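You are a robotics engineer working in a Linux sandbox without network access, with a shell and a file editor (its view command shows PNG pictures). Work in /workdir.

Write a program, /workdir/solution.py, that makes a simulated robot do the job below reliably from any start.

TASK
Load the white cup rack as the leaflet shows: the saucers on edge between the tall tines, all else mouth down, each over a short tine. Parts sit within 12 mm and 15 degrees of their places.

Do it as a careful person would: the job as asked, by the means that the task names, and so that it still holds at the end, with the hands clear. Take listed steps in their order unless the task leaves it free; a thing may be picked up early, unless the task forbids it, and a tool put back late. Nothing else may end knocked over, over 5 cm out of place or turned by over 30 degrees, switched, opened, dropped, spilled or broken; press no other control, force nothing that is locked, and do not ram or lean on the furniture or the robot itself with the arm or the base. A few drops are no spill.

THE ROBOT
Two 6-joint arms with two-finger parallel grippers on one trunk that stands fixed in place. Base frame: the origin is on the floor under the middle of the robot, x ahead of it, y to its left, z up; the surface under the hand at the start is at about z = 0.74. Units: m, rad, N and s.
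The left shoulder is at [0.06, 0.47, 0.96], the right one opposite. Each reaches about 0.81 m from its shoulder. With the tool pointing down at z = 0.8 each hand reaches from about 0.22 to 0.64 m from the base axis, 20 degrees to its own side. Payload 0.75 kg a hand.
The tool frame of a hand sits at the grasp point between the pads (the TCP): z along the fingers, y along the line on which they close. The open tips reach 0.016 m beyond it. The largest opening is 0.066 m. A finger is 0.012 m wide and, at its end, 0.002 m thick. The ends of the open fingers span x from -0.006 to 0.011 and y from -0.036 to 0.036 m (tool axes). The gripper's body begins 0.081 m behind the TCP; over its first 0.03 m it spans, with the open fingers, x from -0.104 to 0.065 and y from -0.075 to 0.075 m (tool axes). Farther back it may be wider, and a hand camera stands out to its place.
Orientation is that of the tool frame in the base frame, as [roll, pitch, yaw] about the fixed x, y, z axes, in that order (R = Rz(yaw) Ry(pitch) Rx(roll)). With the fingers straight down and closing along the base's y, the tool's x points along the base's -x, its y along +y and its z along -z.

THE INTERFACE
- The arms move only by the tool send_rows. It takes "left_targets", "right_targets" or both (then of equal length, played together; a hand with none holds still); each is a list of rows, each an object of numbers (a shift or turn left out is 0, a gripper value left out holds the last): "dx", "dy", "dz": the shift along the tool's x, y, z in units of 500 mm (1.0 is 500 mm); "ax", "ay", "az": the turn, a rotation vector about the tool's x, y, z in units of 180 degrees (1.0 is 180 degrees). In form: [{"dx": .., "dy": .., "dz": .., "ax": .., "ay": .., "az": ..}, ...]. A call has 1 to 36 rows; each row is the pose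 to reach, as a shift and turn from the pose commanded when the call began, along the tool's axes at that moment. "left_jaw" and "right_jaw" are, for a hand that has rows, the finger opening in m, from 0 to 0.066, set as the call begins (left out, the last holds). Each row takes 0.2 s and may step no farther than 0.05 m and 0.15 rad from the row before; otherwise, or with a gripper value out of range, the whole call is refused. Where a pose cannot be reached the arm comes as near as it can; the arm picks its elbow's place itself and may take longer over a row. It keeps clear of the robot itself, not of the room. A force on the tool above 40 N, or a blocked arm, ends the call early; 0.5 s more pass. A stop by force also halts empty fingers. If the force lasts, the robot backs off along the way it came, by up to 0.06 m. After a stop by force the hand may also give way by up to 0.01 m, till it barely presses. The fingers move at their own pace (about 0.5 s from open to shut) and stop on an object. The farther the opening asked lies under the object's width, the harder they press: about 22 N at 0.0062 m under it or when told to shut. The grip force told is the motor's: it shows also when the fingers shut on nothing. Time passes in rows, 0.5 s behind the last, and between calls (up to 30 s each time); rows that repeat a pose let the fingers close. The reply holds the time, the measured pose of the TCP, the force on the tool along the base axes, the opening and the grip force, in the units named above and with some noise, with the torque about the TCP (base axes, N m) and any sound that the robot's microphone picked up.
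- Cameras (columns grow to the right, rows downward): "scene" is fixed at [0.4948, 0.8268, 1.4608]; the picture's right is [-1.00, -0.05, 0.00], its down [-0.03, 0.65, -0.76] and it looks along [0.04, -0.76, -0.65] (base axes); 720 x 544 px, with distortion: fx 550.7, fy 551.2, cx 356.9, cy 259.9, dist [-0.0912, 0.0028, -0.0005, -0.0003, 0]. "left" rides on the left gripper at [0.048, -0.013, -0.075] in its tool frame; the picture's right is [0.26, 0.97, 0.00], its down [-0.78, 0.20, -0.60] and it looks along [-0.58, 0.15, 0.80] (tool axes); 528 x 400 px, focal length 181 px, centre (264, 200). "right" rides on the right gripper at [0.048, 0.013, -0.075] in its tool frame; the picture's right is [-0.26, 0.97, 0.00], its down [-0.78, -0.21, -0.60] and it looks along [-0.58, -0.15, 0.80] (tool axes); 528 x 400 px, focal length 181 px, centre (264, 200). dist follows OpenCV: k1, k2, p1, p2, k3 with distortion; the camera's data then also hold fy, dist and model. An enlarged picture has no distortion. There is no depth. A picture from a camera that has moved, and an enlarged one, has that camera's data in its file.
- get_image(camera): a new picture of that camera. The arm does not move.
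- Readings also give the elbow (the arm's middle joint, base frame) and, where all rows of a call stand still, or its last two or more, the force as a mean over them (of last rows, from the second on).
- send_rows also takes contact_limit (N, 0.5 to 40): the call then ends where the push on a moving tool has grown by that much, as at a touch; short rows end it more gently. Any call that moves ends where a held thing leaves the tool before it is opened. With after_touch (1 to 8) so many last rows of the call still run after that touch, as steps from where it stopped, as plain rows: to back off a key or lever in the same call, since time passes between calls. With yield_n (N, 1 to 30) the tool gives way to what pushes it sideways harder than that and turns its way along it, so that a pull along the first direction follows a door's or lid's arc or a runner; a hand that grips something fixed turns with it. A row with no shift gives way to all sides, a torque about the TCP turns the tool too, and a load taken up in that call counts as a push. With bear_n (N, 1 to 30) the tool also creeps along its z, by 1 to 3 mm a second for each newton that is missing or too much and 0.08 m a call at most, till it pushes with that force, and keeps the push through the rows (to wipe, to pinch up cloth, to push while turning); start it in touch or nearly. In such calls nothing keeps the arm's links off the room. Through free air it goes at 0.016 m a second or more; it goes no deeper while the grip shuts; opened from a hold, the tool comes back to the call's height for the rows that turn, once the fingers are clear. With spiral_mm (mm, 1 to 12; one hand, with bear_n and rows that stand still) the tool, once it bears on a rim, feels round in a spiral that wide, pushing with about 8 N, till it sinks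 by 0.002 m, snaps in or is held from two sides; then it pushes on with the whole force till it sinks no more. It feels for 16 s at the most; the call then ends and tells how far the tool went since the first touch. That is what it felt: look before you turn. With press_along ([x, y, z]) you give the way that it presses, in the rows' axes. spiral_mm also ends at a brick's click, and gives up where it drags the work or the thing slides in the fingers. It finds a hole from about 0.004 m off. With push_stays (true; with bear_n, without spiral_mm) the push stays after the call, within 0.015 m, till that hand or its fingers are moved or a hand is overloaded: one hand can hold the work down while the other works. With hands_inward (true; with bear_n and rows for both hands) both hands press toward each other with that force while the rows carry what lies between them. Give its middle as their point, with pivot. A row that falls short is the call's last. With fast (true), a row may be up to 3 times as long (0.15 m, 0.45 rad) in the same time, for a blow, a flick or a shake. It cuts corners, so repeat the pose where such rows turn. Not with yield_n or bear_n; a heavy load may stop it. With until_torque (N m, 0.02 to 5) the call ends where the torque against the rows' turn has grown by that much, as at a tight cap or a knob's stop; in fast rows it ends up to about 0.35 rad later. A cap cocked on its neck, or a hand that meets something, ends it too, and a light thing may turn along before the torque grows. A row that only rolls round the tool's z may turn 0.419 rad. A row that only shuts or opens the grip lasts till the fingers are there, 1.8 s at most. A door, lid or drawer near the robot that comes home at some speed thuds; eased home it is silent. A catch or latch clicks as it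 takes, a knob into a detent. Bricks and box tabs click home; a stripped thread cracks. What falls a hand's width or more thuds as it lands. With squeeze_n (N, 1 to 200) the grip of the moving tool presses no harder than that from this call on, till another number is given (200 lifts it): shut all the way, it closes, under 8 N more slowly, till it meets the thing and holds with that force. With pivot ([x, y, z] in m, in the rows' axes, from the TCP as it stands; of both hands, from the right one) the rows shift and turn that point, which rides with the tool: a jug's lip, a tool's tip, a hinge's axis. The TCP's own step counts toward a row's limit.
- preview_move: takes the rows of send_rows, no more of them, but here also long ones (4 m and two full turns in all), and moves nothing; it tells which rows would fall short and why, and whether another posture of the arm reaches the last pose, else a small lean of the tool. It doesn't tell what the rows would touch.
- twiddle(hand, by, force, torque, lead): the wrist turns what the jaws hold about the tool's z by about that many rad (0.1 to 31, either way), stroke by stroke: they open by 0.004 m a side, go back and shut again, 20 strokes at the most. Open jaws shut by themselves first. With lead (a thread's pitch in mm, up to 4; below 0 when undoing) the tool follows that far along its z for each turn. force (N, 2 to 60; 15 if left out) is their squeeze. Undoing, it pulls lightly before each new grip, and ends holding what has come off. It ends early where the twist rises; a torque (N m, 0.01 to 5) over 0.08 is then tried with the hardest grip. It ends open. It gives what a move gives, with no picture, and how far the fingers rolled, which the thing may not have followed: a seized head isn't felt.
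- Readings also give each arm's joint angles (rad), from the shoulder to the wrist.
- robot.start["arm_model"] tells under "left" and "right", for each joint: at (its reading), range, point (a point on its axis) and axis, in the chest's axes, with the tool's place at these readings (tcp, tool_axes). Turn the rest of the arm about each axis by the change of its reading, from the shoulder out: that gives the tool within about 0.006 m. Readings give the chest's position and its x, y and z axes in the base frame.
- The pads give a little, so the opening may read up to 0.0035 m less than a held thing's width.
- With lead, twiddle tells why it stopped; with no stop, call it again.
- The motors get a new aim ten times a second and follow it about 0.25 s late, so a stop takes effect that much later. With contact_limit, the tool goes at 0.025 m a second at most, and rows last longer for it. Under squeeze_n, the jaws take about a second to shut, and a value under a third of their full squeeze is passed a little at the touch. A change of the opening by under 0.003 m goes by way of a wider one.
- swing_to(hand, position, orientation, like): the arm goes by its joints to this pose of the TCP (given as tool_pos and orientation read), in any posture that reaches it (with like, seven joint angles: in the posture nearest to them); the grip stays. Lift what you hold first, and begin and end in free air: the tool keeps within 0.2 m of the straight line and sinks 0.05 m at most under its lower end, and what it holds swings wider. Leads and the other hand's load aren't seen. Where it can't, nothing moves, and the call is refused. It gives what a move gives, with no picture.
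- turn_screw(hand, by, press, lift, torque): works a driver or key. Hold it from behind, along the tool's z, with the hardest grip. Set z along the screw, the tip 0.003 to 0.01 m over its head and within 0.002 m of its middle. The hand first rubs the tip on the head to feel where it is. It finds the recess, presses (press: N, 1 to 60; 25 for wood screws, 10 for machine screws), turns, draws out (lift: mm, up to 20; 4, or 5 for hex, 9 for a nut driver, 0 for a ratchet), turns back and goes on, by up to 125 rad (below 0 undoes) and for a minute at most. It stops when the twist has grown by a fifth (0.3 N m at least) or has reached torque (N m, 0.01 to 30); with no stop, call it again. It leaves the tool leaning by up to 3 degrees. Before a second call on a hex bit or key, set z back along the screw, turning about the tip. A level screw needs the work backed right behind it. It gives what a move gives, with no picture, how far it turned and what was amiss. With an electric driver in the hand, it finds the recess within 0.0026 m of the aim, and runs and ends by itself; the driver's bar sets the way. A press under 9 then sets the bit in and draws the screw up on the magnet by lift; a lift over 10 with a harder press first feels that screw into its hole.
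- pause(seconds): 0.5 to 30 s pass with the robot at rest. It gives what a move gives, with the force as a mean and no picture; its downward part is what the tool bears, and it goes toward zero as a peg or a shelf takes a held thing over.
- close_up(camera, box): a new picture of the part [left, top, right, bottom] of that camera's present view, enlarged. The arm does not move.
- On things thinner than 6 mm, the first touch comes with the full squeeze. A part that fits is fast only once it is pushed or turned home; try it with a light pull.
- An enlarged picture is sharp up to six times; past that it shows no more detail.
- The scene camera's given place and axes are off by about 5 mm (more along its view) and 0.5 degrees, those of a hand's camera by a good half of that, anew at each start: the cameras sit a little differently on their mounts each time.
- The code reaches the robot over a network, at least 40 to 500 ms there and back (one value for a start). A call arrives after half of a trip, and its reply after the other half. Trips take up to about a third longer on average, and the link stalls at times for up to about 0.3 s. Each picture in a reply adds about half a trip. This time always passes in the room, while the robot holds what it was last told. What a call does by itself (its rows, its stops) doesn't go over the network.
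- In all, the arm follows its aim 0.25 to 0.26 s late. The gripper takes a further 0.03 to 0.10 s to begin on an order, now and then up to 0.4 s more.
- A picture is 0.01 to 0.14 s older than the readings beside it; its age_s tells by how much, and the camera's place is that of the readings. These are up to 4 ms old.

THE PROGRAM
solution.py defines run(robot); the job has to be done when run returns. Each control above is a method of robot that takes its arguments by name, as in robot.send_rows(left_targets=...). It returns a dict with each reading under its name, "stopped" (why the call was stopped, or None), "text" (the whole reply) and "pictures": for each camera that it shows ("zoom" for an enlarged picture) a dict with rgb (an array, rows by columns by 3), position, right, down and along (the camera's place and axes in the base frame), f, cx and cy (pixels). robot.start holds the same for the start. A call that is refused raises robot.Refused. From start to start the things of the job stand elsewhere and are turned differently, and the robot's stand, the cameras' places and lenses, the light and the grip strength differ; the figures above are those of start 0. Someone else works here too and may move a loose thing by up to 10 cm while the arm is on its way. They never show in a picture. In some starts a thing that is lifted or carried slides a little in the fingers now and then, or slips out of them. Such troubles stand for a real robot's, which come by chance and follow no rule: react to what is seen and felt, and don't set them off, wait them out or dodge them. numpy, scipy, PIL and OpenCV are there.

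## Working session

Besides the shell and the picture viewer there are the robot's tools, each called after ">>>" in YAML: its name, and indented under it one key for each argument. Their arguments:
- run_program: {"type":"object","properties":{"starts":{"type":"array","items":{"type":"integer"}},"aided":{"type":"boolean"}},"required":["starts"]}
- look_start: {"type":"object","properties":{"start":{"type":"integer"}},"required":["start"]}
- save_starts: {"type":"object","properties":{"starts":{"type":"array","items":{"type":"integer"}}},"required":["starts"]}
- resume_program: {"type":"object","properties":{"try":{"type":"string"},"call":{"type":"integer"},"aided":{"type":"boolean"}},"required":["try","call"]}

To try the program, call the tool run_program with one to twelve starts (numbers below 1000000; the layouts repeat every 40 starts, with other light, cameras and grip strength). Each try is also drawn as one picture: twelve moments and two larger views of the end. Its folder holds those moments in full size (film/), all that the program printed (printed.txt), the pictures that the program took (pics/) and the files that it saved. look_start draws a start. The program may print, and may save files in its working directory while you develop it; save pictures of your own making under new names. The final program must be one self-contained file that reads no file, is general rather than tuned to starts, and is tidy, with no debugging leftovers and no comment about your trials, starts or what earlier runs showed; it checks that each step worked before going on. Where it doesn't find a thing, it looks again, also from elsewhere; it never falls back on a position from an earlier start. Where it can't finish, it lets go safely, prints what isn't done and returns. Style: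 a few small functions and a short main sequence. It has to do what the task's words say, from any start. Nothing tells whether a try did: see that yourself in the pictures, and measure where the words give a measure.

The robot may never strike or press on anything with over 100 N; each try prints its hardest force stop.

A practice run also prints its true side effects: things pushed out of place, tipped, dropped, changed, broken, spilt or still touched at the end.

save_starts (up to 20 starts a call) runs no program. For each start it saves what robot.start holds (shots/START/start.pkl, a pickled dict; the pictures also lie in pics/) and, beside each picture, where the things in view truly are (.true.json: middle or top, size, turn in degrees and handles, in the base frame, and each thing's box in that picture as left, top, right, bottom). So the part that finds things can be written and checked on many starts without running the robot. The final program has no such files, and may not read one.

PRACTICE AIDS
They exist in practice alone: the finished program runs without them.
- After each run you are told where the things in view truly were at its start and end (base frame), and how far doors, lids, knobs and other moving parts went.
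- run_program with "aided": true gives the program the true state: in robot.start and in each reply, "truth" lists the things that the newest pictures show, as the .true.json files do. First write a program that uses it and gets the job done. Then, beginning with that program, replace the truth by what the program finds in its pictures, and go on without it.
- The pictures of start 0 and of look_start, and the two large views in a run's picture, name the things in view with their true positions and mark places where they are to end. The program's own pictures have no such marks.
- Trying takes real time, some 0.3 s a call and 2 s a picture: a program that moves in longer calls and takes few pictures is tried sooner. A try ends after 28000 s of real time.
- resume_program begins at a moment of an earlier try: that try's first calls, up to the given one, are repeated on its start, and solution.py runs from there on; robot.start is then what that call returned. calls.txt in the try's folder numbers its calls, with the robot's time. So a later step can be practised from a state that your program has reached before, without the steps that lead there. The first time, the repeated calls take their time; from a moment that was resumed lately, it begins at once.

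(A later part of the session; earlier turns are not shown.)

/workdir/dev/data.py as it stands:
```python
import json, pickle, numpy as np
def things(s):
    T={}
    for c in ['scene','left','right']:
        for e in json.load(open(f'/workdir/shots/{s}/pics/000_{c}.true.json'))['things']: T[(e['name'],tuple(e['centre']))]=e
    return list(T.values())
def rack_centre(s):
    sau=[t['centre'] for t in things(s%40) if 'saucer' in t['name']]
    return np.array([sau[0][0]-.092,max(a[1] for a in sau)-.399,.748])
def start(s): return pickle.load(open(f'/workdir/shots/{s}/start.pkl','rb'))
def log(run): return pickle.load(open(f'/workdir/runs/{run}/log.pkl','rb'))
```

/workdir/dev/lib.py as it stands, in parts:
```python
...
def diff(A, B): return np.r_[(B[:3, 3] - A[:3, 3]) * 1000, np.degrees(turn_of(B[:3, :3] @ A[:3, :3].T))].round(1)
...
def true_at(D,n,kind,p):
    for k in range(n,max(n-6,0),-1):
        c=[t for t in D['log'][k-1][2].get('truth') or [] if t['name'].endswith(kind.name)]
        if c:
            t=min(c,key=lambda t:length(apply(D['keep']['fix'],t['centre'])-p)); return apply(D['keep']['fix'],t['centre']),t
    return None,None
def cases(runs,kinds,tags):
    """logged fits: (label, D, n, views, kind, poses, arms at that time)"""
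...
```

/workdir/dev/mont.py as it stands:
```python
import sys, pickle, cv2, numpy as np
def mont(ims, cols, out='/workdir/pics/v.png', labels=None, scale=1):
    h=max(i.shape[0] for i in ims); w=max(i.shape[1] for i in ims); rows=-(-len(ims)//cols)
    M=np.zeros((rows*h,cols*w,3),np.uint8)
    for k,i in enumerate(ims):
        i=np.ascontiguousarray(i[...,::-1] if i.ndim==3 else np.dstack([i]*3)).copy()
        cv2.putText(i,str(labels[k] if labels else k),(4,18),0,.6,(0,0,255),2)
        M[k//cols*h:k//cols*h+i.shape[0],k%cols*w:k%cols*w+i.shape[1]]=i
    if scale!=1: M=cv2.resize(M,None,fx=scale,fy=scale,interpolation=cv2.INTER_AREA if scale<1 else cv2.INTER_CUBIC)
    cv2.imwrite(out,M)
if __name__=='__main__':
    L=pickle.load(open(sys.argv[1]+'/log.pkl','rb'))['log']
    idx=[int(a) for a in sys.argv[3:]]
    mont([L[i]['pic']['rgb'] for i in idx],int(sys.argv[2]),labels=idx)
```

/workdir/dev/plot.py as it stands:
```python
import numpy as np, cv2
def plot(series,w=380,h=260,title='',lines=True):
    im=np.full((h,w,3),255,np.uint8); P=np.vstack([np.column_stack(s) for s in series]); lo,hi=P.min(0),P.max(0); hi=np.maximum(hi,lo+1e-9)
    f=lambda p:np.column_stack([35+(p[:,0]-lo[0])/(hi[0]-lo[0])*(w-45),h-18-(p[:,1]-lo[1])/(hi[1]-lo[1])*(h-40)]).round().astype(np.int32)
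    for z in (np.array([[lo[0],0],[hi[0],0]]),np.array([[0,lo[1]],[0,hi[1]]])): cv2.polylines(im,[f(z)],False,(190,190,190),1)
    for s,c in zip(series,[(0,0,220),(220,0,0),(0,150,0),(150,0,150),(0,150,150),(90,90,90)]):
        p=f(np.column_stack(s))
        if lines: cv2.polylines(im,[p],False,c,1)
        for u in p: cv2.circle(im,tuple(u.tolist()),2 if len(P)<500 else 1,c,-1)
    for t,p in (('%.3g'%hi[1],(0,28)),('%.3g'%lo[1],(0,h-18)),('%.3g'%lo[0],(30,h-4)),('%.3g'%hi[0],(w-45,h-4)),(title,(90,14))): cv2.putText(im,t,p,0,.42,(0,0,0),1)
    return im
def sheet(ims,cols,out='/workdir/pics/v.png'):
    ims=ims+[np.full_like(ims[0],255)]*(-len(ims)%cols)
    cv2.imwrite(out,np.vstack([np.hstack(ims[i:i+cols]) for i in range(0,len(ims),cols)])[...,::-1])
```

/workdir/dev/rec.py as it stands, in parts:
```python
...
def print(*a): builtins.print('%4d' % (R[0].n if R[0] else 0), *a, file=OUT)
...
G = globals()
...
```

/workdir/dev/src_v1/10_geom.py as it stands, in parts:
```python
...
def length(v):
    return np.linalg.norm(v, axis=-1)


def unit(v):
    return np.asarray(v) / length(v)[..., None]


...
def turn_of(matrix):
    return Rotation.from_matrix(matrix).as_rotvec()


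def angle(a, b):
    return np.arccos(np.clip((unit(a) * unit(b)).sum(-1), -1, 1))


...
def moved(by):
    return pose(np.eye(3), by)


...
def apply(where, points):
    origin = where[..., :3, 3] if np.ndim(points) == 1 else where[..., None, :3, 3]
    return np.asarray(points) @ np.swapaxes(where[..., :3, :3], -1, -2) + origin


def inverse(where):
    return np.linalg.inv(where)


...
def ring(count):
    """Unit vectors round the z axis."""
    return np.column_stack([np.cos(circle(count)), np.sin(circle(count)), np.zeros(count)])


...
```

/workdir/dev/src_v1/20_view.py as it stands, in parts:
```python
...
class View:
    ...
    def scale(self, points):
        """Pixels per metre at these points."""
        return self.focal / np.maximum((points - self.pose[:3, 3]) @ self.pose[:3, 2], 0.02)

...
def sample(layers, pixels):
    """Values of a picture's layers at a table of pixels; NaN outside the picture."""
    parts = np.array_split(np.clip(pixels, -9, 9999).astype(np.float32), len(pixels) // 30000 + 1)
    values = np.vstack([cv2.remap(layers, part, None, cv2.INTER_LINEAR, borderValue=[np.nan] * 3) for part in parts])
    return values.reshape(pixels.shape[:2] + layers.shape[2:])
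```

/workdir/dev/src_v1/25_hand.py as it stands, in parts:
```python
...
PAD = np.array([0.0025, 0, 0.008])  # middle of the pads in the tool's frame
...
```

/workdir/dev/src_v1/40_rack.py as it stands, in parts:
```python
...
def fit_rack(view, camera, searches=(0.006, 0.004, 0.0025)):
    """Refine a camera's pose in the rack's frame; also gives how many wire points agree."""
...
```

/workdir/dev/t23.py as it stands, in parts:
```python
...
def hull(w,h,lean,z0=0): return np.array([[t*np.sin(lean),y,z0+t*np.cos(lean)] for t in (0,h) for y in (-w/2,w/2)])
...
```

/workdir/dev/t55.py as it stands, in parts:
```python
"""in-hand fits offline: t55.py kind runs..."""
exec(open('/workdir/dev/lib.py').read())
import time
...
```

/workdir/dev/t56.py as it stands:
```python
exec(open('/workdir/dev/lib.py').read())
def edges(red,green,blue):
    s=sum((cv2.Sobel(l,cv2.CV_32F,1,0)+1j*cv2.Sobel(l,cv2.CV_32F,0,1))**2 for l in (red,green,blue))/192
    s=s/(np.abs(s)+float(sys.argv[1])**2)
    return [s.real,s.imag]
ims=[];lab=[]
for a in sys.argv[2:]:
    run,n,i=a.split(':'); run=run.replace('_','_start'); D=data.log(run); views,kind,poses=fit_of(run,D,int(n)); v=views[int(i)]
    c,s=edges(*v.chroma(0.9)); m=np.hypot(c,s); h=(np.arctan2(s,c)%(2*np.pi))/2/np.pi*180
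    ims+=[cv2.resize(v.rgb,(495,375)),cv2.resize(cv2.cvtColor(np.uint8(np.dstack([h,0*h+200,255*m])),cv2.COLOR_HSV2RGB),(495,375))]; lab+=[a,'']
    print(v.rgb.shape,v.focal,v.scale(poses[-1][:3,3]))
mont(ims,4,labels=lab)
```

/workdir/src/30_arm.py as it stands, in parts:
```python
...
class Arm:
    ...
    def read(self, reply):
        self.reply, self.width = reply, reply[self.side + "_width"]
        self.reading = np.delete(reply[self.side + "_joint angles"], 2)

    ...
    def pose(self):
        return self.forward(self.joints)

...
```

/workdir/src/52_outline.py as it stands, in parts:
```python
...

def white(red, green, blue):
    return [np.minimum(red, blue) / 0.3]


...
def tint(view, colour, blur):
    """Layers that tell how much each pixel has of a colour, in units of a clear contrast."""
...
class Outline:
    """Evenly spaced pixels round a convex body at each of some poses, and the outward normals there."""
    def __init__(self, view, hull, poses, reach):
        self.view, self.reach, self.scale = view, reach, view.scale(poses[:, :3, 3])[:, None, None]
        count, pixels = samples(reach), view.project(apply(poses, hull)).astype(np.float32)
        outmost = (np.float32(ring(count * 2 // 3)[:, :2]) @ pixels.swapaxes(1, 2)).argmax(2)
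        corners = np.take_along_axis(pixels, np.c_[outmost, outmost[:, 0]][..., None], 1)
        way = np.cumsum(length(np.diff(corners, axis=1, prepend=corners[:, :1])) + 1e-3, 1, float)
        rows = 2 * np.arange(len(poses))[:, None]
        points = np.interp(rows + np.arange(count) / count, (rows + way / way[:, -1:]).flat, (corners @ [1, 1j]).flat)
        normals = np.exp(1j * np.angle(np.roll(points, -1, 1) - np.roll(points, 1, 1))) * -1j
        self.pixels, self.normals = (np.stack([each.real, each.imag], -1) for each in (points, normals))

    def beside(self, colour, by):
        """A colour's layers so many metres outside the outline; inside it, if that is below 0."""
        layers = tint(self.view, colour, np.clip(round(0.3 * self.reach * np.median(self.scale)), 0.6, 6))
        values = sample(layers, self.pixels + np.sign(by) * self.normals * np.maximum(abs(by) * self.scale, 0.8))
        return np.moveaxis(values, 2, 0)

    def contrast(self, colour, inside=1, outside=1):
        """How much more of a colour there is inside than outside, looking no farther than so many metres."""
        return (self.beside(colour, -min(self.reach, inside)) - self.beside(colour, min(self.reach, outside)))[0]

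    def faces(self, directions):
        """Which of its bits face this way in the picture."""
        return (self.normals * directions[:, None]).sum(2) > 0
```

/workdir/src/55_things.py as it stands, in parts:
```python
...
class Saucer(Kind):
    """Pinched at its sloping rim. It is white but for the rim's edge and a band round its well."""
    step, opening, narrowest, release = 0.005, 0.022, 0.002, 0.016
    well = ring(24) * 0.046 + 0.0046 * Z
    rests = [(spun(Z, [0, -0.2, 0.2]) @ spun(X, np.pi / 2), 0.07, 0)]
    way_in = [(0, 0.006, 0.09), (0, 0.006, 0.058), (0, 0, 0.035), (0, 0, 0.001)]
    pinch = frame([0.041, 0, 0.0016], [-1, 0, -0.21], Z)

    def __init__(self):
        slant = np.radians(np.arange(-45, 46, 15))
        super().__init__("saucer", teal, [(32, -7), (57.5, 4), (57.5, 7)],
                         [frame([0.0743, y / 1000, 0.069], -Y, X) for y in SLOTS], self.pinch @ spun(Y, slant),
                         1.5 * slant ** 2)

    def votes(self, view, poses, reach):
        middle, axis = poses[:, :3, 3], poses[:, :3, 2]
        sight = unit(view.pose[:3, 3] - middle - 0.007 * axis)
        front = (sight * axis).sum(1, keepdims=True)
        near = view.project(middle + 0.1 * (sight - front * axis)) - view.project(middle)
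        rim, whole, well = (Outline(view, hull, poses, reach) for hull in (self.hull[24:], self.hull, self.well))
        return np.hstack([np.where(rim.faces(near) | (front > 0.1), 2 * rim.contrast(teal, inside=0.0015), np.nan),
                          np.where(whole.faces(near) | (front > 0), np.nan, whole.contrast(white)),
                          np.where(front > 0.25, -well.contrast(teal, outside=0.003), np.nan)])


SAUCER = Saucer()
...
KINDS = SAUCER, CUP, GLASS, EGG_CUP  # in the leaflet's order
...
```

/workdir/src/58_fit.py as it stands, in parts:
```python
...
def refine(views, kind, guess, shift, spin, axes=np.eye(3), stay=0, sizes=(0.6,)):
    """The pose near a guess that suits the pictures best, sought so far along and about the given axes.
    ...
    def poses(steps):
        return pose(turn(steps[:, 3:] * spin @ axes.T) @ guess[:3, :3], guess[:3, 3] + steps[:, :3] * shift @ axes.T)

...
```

View /workdir/pics/v.png

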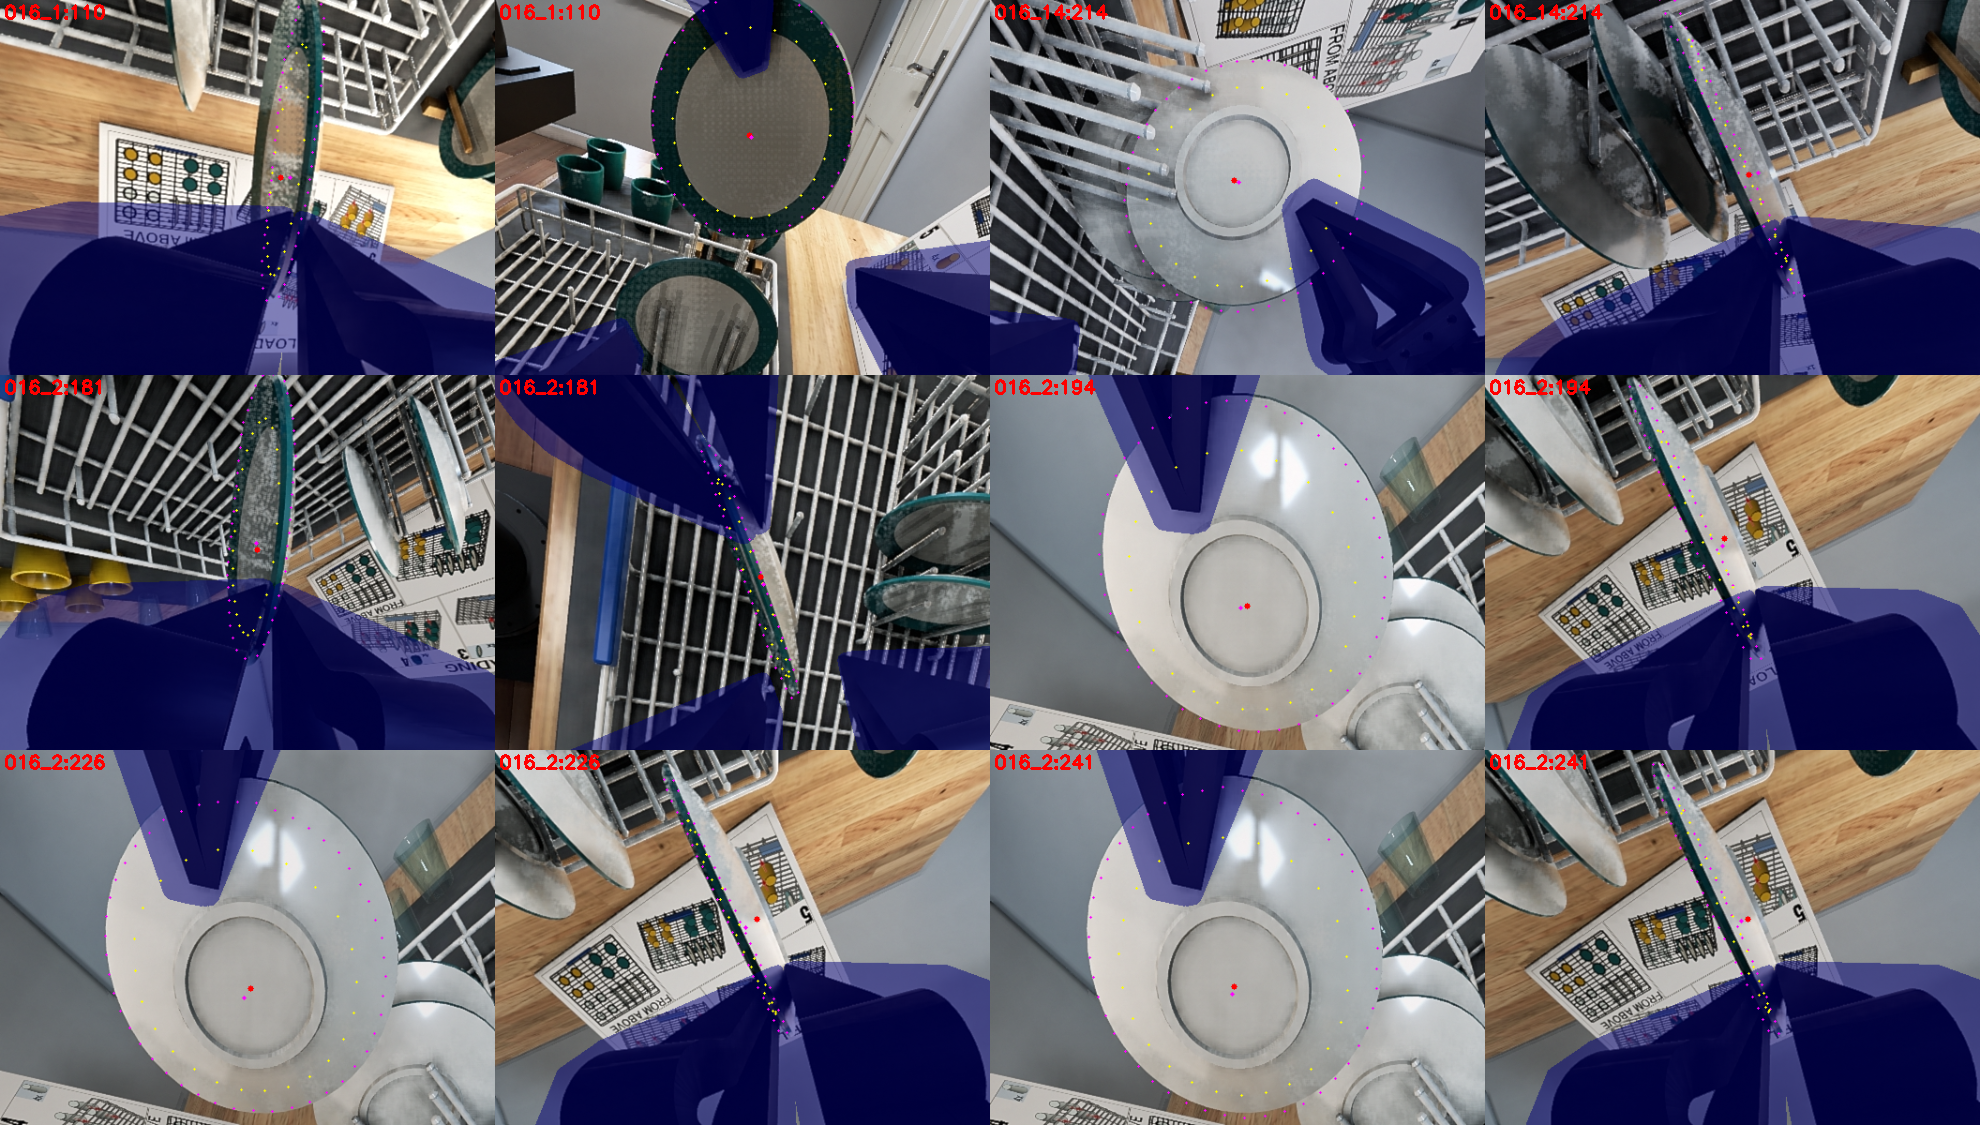

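```bash
cd /workdir; export OMP_NUM_THREADS=1 OPENBLAS_NUM_THREADS=1; python3 dev/t56.py 0.015 016_2:226:0 016_2:226:1 016_1:110:0 016_1:469:0 016_1:469:1 016_5:656:0 >/dev/null
```

```text
(no output)
```

View /workdir/pics/v.png

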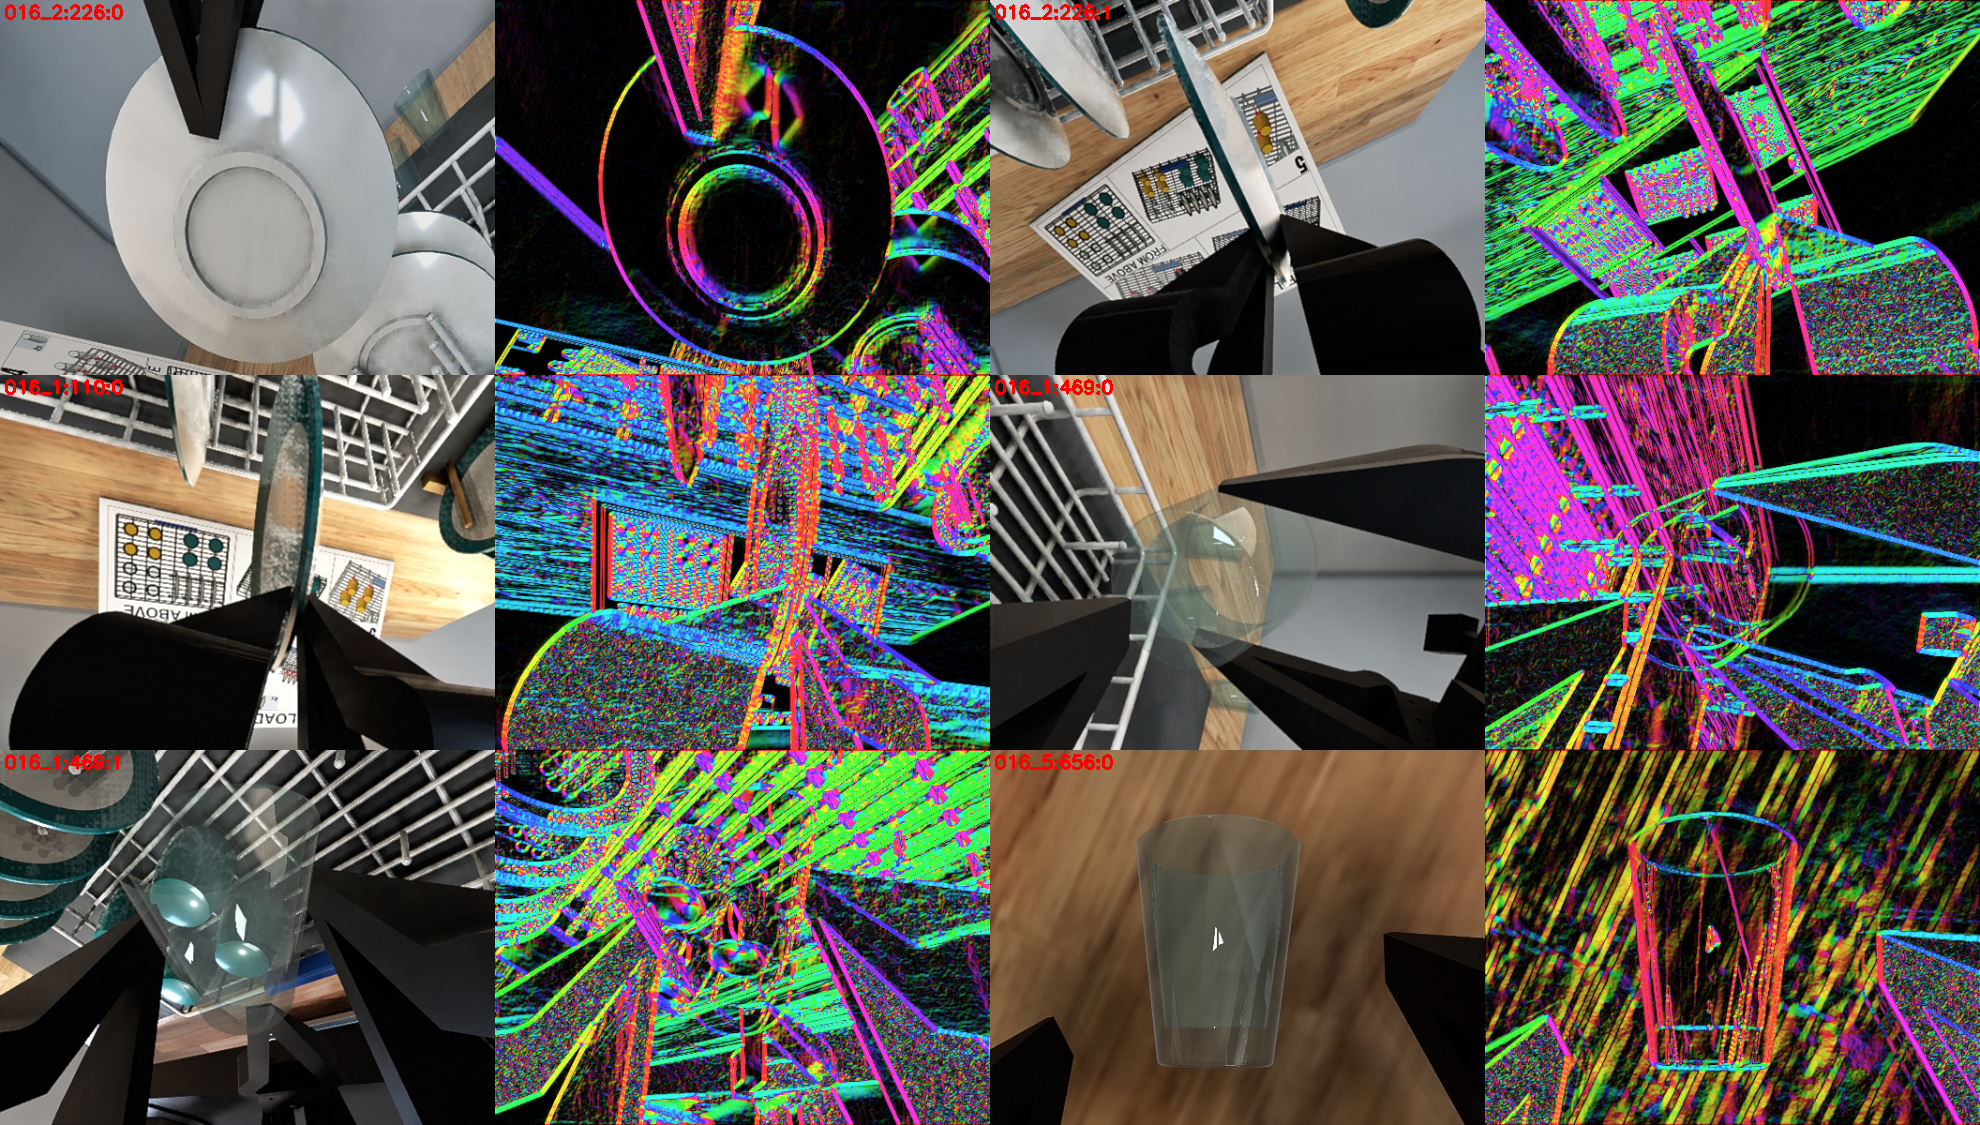

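```bash
cd /workdir; export OMP_NUM_THREADS=1 OPENBLAS_NUM_THREADS=1; python3 - <<'E'
p='src/52_outline.py'; s=open(p).read()
s=s.replace('''def white(red, green, blue):
    return [np.minimum(red, blue) / 0.3]
''','''def edgy(*layers):
    """How clear an edge runs through a pixel, as a vector at twice the angle of its normal."""
    slopes = sum((cv2.Sobel(layer, -1, 1, 0) + 1j * cv2.Sobel(layer, -1, 0, 1)) ** 2 for layer in layers) / 192
    slopes /= 0.5 * np.abs(slopes) + cv2.GaussianBlur(np.abs(slopes), (0, 0), 3) + 0.015 ** 2
    return [slopes.real, slopes.imag]
''')
s=s.replace('''        self.view, self.reach, self.scale = view, reach, view.scale(poses[:, :3, 3])[:, None, None]
''','''        self.view, self.reach, self.scale = view, reach, view.scale(poses[:, :3, 3])[:, None, None]
        self.blur = np.clip(round(0.3 * reach * np.median(self.scale)), 0.6, 6)
''')
s=s.replace('''        layers = tint(self.view, colour, np.clip(round(0.3 * self.reach * np.median(self.scale)), 0.6, 6))
        values = sample(layers, self.pixels + np.sign(by) * self.normals * np.maximum(abs(by) * self.scale, 0.8))
        return np.moveaxis(values, 2, 0)
''','''        pixels = self.pixels + np.sign(by) * self.normals * np.maximum(abs(by) * self.scale, 0.8)
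        return np.moveaxis(sample(tint(self.view, colour, self.blur), pixels), 2, 0)
''')
s=s.replace('''    def faces(''','''    def edge(self):
        """How much more of an edge of any colours runs along it than beside it."""
        ridge = self.beside(edgy, 0) - (self.beside(edgy, -self.reach) + self.beside(edgy, self.reach)) / 2
        return np.hypot(1, self.blur) * ((ridge[0] - 1j * ridge[1]) * (self.normals @ [1, 1j]) ** 2).real

    def faces(''')
open(p,'w').write(s)
p='src/55_things.py'; s=open(p).read()
s=s.replace("np.where(whole.faces(near) | (front > 0), np.nan, whole.contrast(white)),","whole.edge(),")
open(p,'w').write(s)
E
python3 dev/t55.py 0 016
cat > dev/t57.py <<'E'
exec(open('/workdir/dev/lib.py').read())
from plot import *
R=np.arange(20,60,.5); H=np.arange(-10,10,1.); M={1:np.zeros((len(H),len(R))),-1:np.zeros((len(H),len(R)))}; N={1:0,-1:0}
for label,D,n,views,kind,(guess,old),A in cases(['016'],[SAUCER],['check']):
    P=refine(views,kind,old,.006,.1,sizes=(.3,.6,1))
    p,t=true_at(D,n,kind,P[:3,3])
    if p is None or length(p-P[:3,3])>.005: continue
    for v in views:
        f=unit(v.pose[:3,3]-P[:3,3])@P[:3,2]
        if abs(f)<.4: continue
        N[np.sign(f)]+=1
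        for j,r in enumerate(R):
            M[np.sign(f)][:,j]+=np.nanmean(np.tanh(Outline(v,ring(48)*r/1000,P@moved(np.outer(H/1000,Z)),.0012).edge()),1)
print(N)
for k in M:
    m=M[k]/N[k]
    for i in range(1,len(H)-1):
        for j in range(1,len(R)-1):
            if m[i,j]>.12 and m[i,j]==m[i-1:i+2,j-1:j+2].max(): print(k,'r',R[j],'h',H[i],'%.2f'%m[i,j])
E
python3 dev/t57.py
```

```text
016_14:81 left w4.2 new [ 0.9 -1.   6.7] old [ 0.5 -1.1  3.4] tilt 0 fit 0.44
016_2:211 right w4.2 new [-2.   5.   2.9] old [-1.7  5.4  0.8] tilt 2 fit 0.25
016_2:226 right w3.8 new [ 1.8  5.5 -3.2] old [-2.3  5.8  0.9] tilt 0 fit 0.37
016_2:241 right w4.1 new [ 2.   5.7 -3.5] old [-2.3  5.6  0.2] tilt -0 fit 0.37
016_7:121 left w5.7 new [12.   4.3  3.9] old [12.3  4.1  6.4] tilt -18 fit 0.20
016_7:143 left w5.7 new [-1.8 -3.8 -3.2] old [ 0.8 12.7  1.8] tilt -0 fit 0.48
016_7:164 left w5.7 new [ 0.6 11.2  6.8] old [ 8.2 12.9  7.8] tilt 19 fit 0.19
44 med [-0.29  0.19 -0.59  0.15  0.48  1.94  2.81] p90 [2.  4.2 3.4 2.2 0.7 6.5 8.9] fit p5 0.25 cpu 1.6
{1: 20, -1: 8}
1 r 44.5 h 4.0 0.52
1 r 44.0 h 6.0 0.47
1 r 57.5 h 6.0 0.41
1 r 57.0 h 8.0 0.41
-1 r 25.0 h -7.0 0.36
-1 r 29.5 h -7.0 0.30
-1 r 30.5 h -5.0 0.24
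-1 r 57.5 h 4.0 0.42
```

```bash
cd /workdir; export OMP_NUM_THREADS=1 OPENBLAS_NUM_THREADS=1; python3 - <<'E'
p='src/55_things.py'; s=open(p).read()
s=s.replace("well = ring(24) * 0.046 + 0.0046 * Z","well, foot = ring(24) * 0.0445 + 0.0043 * Z, ring(24) * 0.025 - 0.007 * Z")
s=s.replace("[(32, -7), (57.5, 4), (57.5, 7)]","[(30, -7), (57.5, 4), (57.5, 7)]")
s=s.replace("""        rim, whole, well = (Outline(view, hull, poses, reach) for hull in (self.hull[24:], self.hull, self.well))
""","""        rim, whole, inner = (Outline(view, hull, poses, reach) for hull in (
            self.hull[24:], self.hull, self.well if np.median(front) > 0 else self.foot))
""")
s=s.replace("""                          whole.edge(),
                          np.where(front > 0.25, -well.contrast(teal, outside=0.003), np.nan)])""","""                          np.where(abs(front) < 0.25, np.nan,
                                   np.where(front > 0, -inner.contrast(teal, outside=0.003), inner.edge())),
                          whole.edge()])""")
open(p,'w').write(s)
E
grep -n "def votes" -A14 src/55_things.py | tail -16; python3 dev/t55.py 0 016
```

```text
--
75:    def votes(self, view, poses, reach):
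76-        middle, axis = poses[:, :3, 3], poses[:, :3, 2]
77-        sight = unit(view.pose[:3, 3] - middle - 0.007 * axis)
78-        front = (sight * axis).sum(1, keepdims=True)
79-        near = view.project(middle + 0.1 * (sight - front * axis)) - view.project(middle)
80-        rim, whole, inner = (Outline(view, hull, poses, reach) for hull in (
81-            self.hull[24:], self.hull, self.well if np.median(front) > 0 else self.foot))
82-        return np.hstack([np.where(rim.faces(near) | (front > 0.1), 2 * rim.contrast(teal, inside=0.0015), np.nan),
83-                          np.where(abs(front) < 0.25, np.nan,
84-                                   np.where(front > 0, -inner.contrast(teal, outside=0.003), inner.edge())),
85-                          whole.edge()])
86-
87-
88-SAUCER = Saucer()
89-CUP = Beaker("espresso cup", teal, [(21, -27), (25.5, 0), (27.5, 27)], (-10, 2, 14), grid((-33, -99), (53.5, 141.5)))
016_14:81 left w4.2 new [ 0.1 -0.9  4.9] old [ 0.5 -1.1  3.4] tilt 0 fit 0.44
016_2:226 right w3.8 new [0.5 5.3 0.8] old [-2.3  5.8  0.9] tilt 1 fit 0.37
016_2:241 right w4.1 new [0.4 5.3 0.4] old [-2.3  5.6  0.2] tilt 1 fit 0.37
016_7:128 left w5.7 new [-2.6 -5.6 -3.4] old [ 1.5 11.   1. ] tilt -1 fit 0.46
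016_7:143 left w5.7 new [ -5.4 -11.   -7.1] old [ 0.8 12.7  1.8] tilt 9 fit 0.36
016_7:164 left w5.7 new [-1.3 12.2  4.7] old [ 8.2 12.9  7.8] tilt 20 fit 0.20
44 med [-0.44  0.43 -0.5   0.24  0.53  1.72  2.81] p90 [1.5 4.4 2.8 2.1 0.7 5.3 8.9] fit p5 0.37 cpu 1.9
```

View /workdir/pics/v.png

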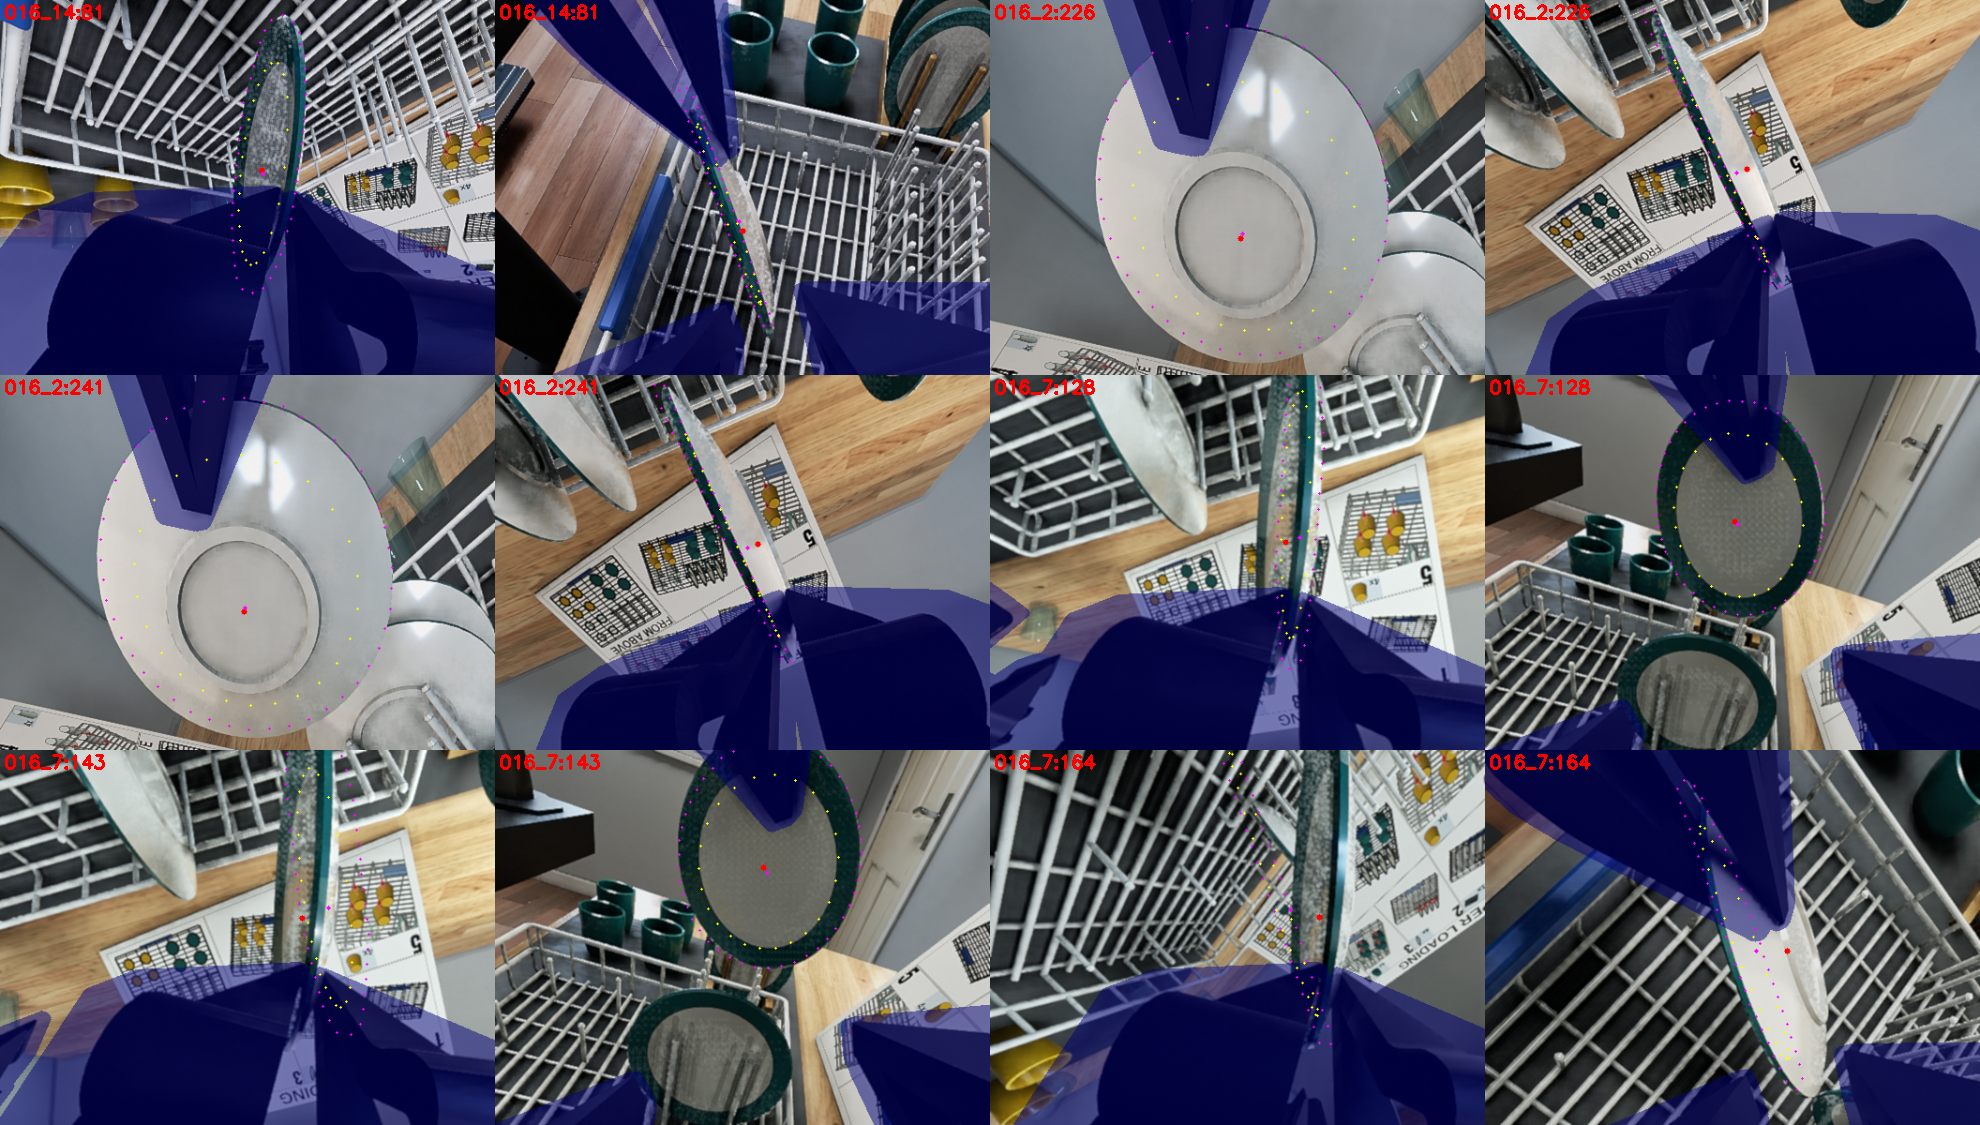

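```bash
cd /workdir; export OMP_NUM_THREADS=1 OPENBLAS_NUM_THREADS=1; cat > dev/t58.py <<'E'
exec(open('/workdir/dev/lib.py').read())
for label,D,n,views,kind,(guess,old),A in cases(['016_start2','016_start14','016_start0'],[SAUCER],['check']):
    rack=D['keep']['rack']; P=refine(views,kind,old,.006,.1,sizes=(.3,.6,1)); p,t=true_at(D,n,kind,P[:3,3])
    s='%-11s true-est %s'%(label,(1000*(p-P[:3,3])).round(1))
    for v in views:
        cam,ok=fit_rack(v,inverse(rack)@v.pose); C=rack@cam@inverse(v.pose)
        s+=' | d%.0f n%d %s %.1fdeg'%(1000*length(v.pose[:3,3]-p),ok,(1000*(apply(C,P[:3,3])-P[:3,3])).round(1),np.degrees(length(turn_of(C[:3,:3]))))
    print(s)
    if label.endswith(':226'): print(diff(np.eye(4),D['keep']['fix']),D['keep']['rack'][:3,3],[t for n,k,o in D['log'] for t in o.get('truth') or [] if t['name']=='cup rack'][:1])
E
python3 dev/t58.py
```

```text
016_0:79    true-est [-0.2 -0.3  1.8] | d126 n0 [ 0.  0. -0.] 0.0deg | d244 n324 [-0.9  0.8  1.9] 0.7deg
016_0:115   true-est [-0.   0.1  1.8] | d127 n58 [ 2.5  0.1 -0.9] 0.9deg | d243 n150 [-0.6  0.7  1.5] 0.5deg
016_0:149   true-est [0.2 0.5 1.9] | d131 n111 [-0.4 -1.7  0.9] 0.7deg | d244 n36 [0.5 3.6 1.8] 0.7deg
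016_0:181   true-est [0.2 0.1 1.5] | d133 n63 [ 0.3 -0.9  0.8] 0.7deg | d295 n0 [ 0. -0.  0.] 0.0deg
016_14:81   true-est [ 3.6 -2.5 -6.9] | d129 n348 [-0.5 -1.1 -0. ] 0.3deg | d189 n488 [-0.6  1.6  0.2] 0.4deg
016_14:95   true-est [-0.4  1.2  0.9] | d243 n300 [ 0.4 -0.9  0.8] 0.4deg | d126 n304 [1.6 0.6 0.9] 0.4deg
016_14:131  true-est [ 0.7 -0.7 -2.3] | d125 n328 [-0.3 -0.8 -0.4] 0.3deg | d192 n431 [0.1 1.4 0.1] 0.3deg
016_14:144  true-est [-0.4  0.5  0.5] | d247 n36 [ 0.2 -1.6  4.1] 1.1deg | d127 n255 [-1.  -0.7  0.5] 0.2deg
016_14:183  true-est [ 0.7 -0.6 -1.4] | d125 n293 [-0.3 -0.7 -0.4] 0.3deg | d192 n475 [0.4 1.2 0.2] 0.3deg
016_14:195  true-est [-0.5  4.3  1.2] | d246 n42 [ 0.2 -1.3 -1.2] 0.2deg | d122 n68 [-3.2 -1.8  1.2] 1.0deg
016_14:214  true-est [-0.2 -0.9 -1.7] | d250 n233 [-0.6 -0.5 -1.7] 0.4deg | d119 n152 [-2.  -2.7  0.5] 0.5deg
016_2:78    true-est [-1.   0.2  1.9] | d125 n417 [ 0.6 -0.4  0.6] 0.4deg | d202 n443 [ 0.3  0.2 -0.8] 0.6deg
016_2:93    true-est [0.8 0.9 0.6] | d244 n299 [0.2 0.1 0.6] 0.1deg | d133 n320 [ 1.5  1.  -0.5] 0.7deg
016_2:127   true-est [-1.2  1.   1.4] | d137 n328 [0.7 0.3 0.8] 0.4deg | d204 n393 [-0.5  0.7  0.4] 0.6deg
016_2:139   true-est [0.7 1.3 0.1] | d246 n35 [  3.1 -10.4   3.5] 1.6deg | d134 n265 [-0.3  0.5 -0.3] 0.6deg
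016_2:148   true-est [0.5 1.5 0.4] | d246 n0 [ 0.  0. -0.] 0.0deg | d134 n270 [-0.4  0.5 -0.6] 0.5deg
016_2:181   true-est [-1.6  1.6  2. ] | d125 n329 [0.8 0.3 1. ] 0.4deg | d204 n452 [ 0.6  0.8 -0.7] 0.6deg
016_2:194   true-est [-0.4  1.  -0.1] | d245 n0 [-0.  -0.4  0.8] 0.2deg | d124 n53 [-3.1 -0.5 -0.2] 1.0deg
016_2:211   true-est [0.4 0.8 0.2] | d246 n238 [ 0.3 -0.3 -1.2] 0.2deg | d126 n141 [-1.1  0.3 -0.2] 0.7deg
016_2:226   true-est [-0.4  1.8  0.4] | d240 n0 [ 0.2 -3.1  1.3] 0.5deg | d125 n54 [-5.2  1.  -1.2] 0.9deg
[-2.6 -4.2  0.2  0.   0.   0.3] [ 0.5279 -0.1019  0.7482] [{'name': 'cup rack', 'centre': [0.528, -0.1, 0.793], 'size': [0.377, 0.29, 0.09], 'yaw': -90.0, 'tilt': 0, 'foot_top_z': [0.748, 0.838]}]
016_2:241   true-est [-0.5  1.6  0.6] | d240 n0 [-2.5  8.  -0.4] 0.6deg | d124 n47 [-3.1  0.7 -1.8] 0.6deg
```

```bash
cd /workdir; export OMP_NUM_THREADS=1 OPENBLAS_NUM_THREADS=1; awk '$1>=455&&$1<=480' runs/016_start1/out.txt | sed 's/  */ /g' | cut -c1-190; cat > dev/t59.py <<'E'
"""grip width against the true place of the pads"""
exec(open('/workdir/dev/lib.py').read())
from plot import *
S={k:[] for k in KINDS}
for label,D,n,views,kind,(guess,old),A in cases(['016','014','013'],KINDS,['check']):
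    h=min((a for a in A.values() if a.width<.06 and not (kind is SAUCER and a.width>.012)),key=lambda a:length(a.pose[:3,3]-guess[:3,3]),default=None)
    p,t=true_at(D,n,kind,old[:3,3])
    if h is None or p is None or length(p-old[:3,3])>.005 or abs(t['tilt']-np.degrees(angle(old[:3,2],Z)))>8: continue
    g=inverse(old)@h.pose; q=apply(g,PAD); G=inverse(g)
    S[kind].append([1000*q[2],1000*length(q[:2]),1000*h.width,np.degrees(angle(g[:3,2],-Z)),1000*G[1,3],np.degrees(np.arcsin(G[1,2])),1000*apply(inverse(h.pose),p)[1]])
ims=[]
for k,v in S.items():
    v=np.array(v)
    if k is SAUCER: ims+=[plot([(v[:,1],v[:,2])],title='saucer r,w',lines=False),plot([(v[:,1],v[:,0])],title='saucer r,z',lines=False),plot([(v[:,1],abs(v[:,5]))],title='saucer r,lean',lines=False)]
    else:
        e=v[:,2]-2000*np.interp(v[:,0]/1000,k.heights,k.radii); print(k.name,len(v),'w-dia',np.percentile(e,[0,10,50,90,100]).round(1),'y',np.percentile(v[:,4],[0,10,50,90,100]).round(1),'true y',np.percentile(v[:,6],[0,10,50,90,100]).round(1),'askew',np.percentile(v[:,5],[0,10,50,90,100]).round(1),'off',np.percentile(v[:,1],[50,90,100]).round(1))
        ims+=[plot([(v[:,0],v[:,2])],title=k.name+' h,w',lines=False),plot([(v[:,3],e)],title='phi,w-dia',lines=False),plot([(v[:,1],e)],title='off,w-dia',lines=False)]
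sheet(ims,3)
E
python3 dev/t59.py
```

```text
 456 refined [-1.1 -4.1 0. 0. 0. 0.8] fit 0.58 true-est [0.5 7.8 0.7] tilt true 84 est 84 yaw 13
 459 refined [-0.7 0.2 0. -0. 0. -0.8] fit 0.54 true-est [1.1 7.6 0.7] tilt true 84 est 84 yaw 13
 462 before closing right true-est [-7. -3.4 -0.1](tool) tilt true 84 est 84 yaw 13
 463 closed right w 41.6 phi 89 h -0 off 0.6 tool tilt 5 true-est [-7.3 -2.3 -0.1](tool) tilt true 84 est 84 yaw 14
 464 handover
 469 check right w 41.1 moved [12. 0.4 -0.2 -0.5 19.3 0.7] phi 109 h 12 off 3.1 fit 0.51 true-est [-17.6 -5.9 3.2](tool) tilt true 91 est 98 yaw 53
 477 approach missed [-0.5 -0.4 -4.7] [-0.3 -0. -4. -0.6 -0.6 0.2] force [-7.7, 15.7, 2.4]
 477 before closing left true-est [ 4.6 -5.9 0.9](tool) tilt true 25 est 98 yaw 75
 478 TEXT ['stopped in row 2 (right hand): the held thing left the tool; the commanded pose is now the measured one']
 478 MOVED shot glass [ -32. -111. 28.] tilt 84 tools at [129, 143]
 478 the left arm was stopped: stopped in row 2 (right hand): the held thing left the tool; the commanded pose is now the measured oneTraceback (most recent call last):
  File "/workdir/dev/t59.py", line 5, in <module>
    for label,D,n,views,kind,(guess,old),A in cases(['016','014','013'],KINDS,['check']):
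                                              ~~~~~^^^^^^^^^^^^^^^^^^^^^^^^^^^^^^^^^^^^^
  File "<string>", line 75, in cases
  File "<string>", line 19, in arms_of
KeyError: 'cal'
```

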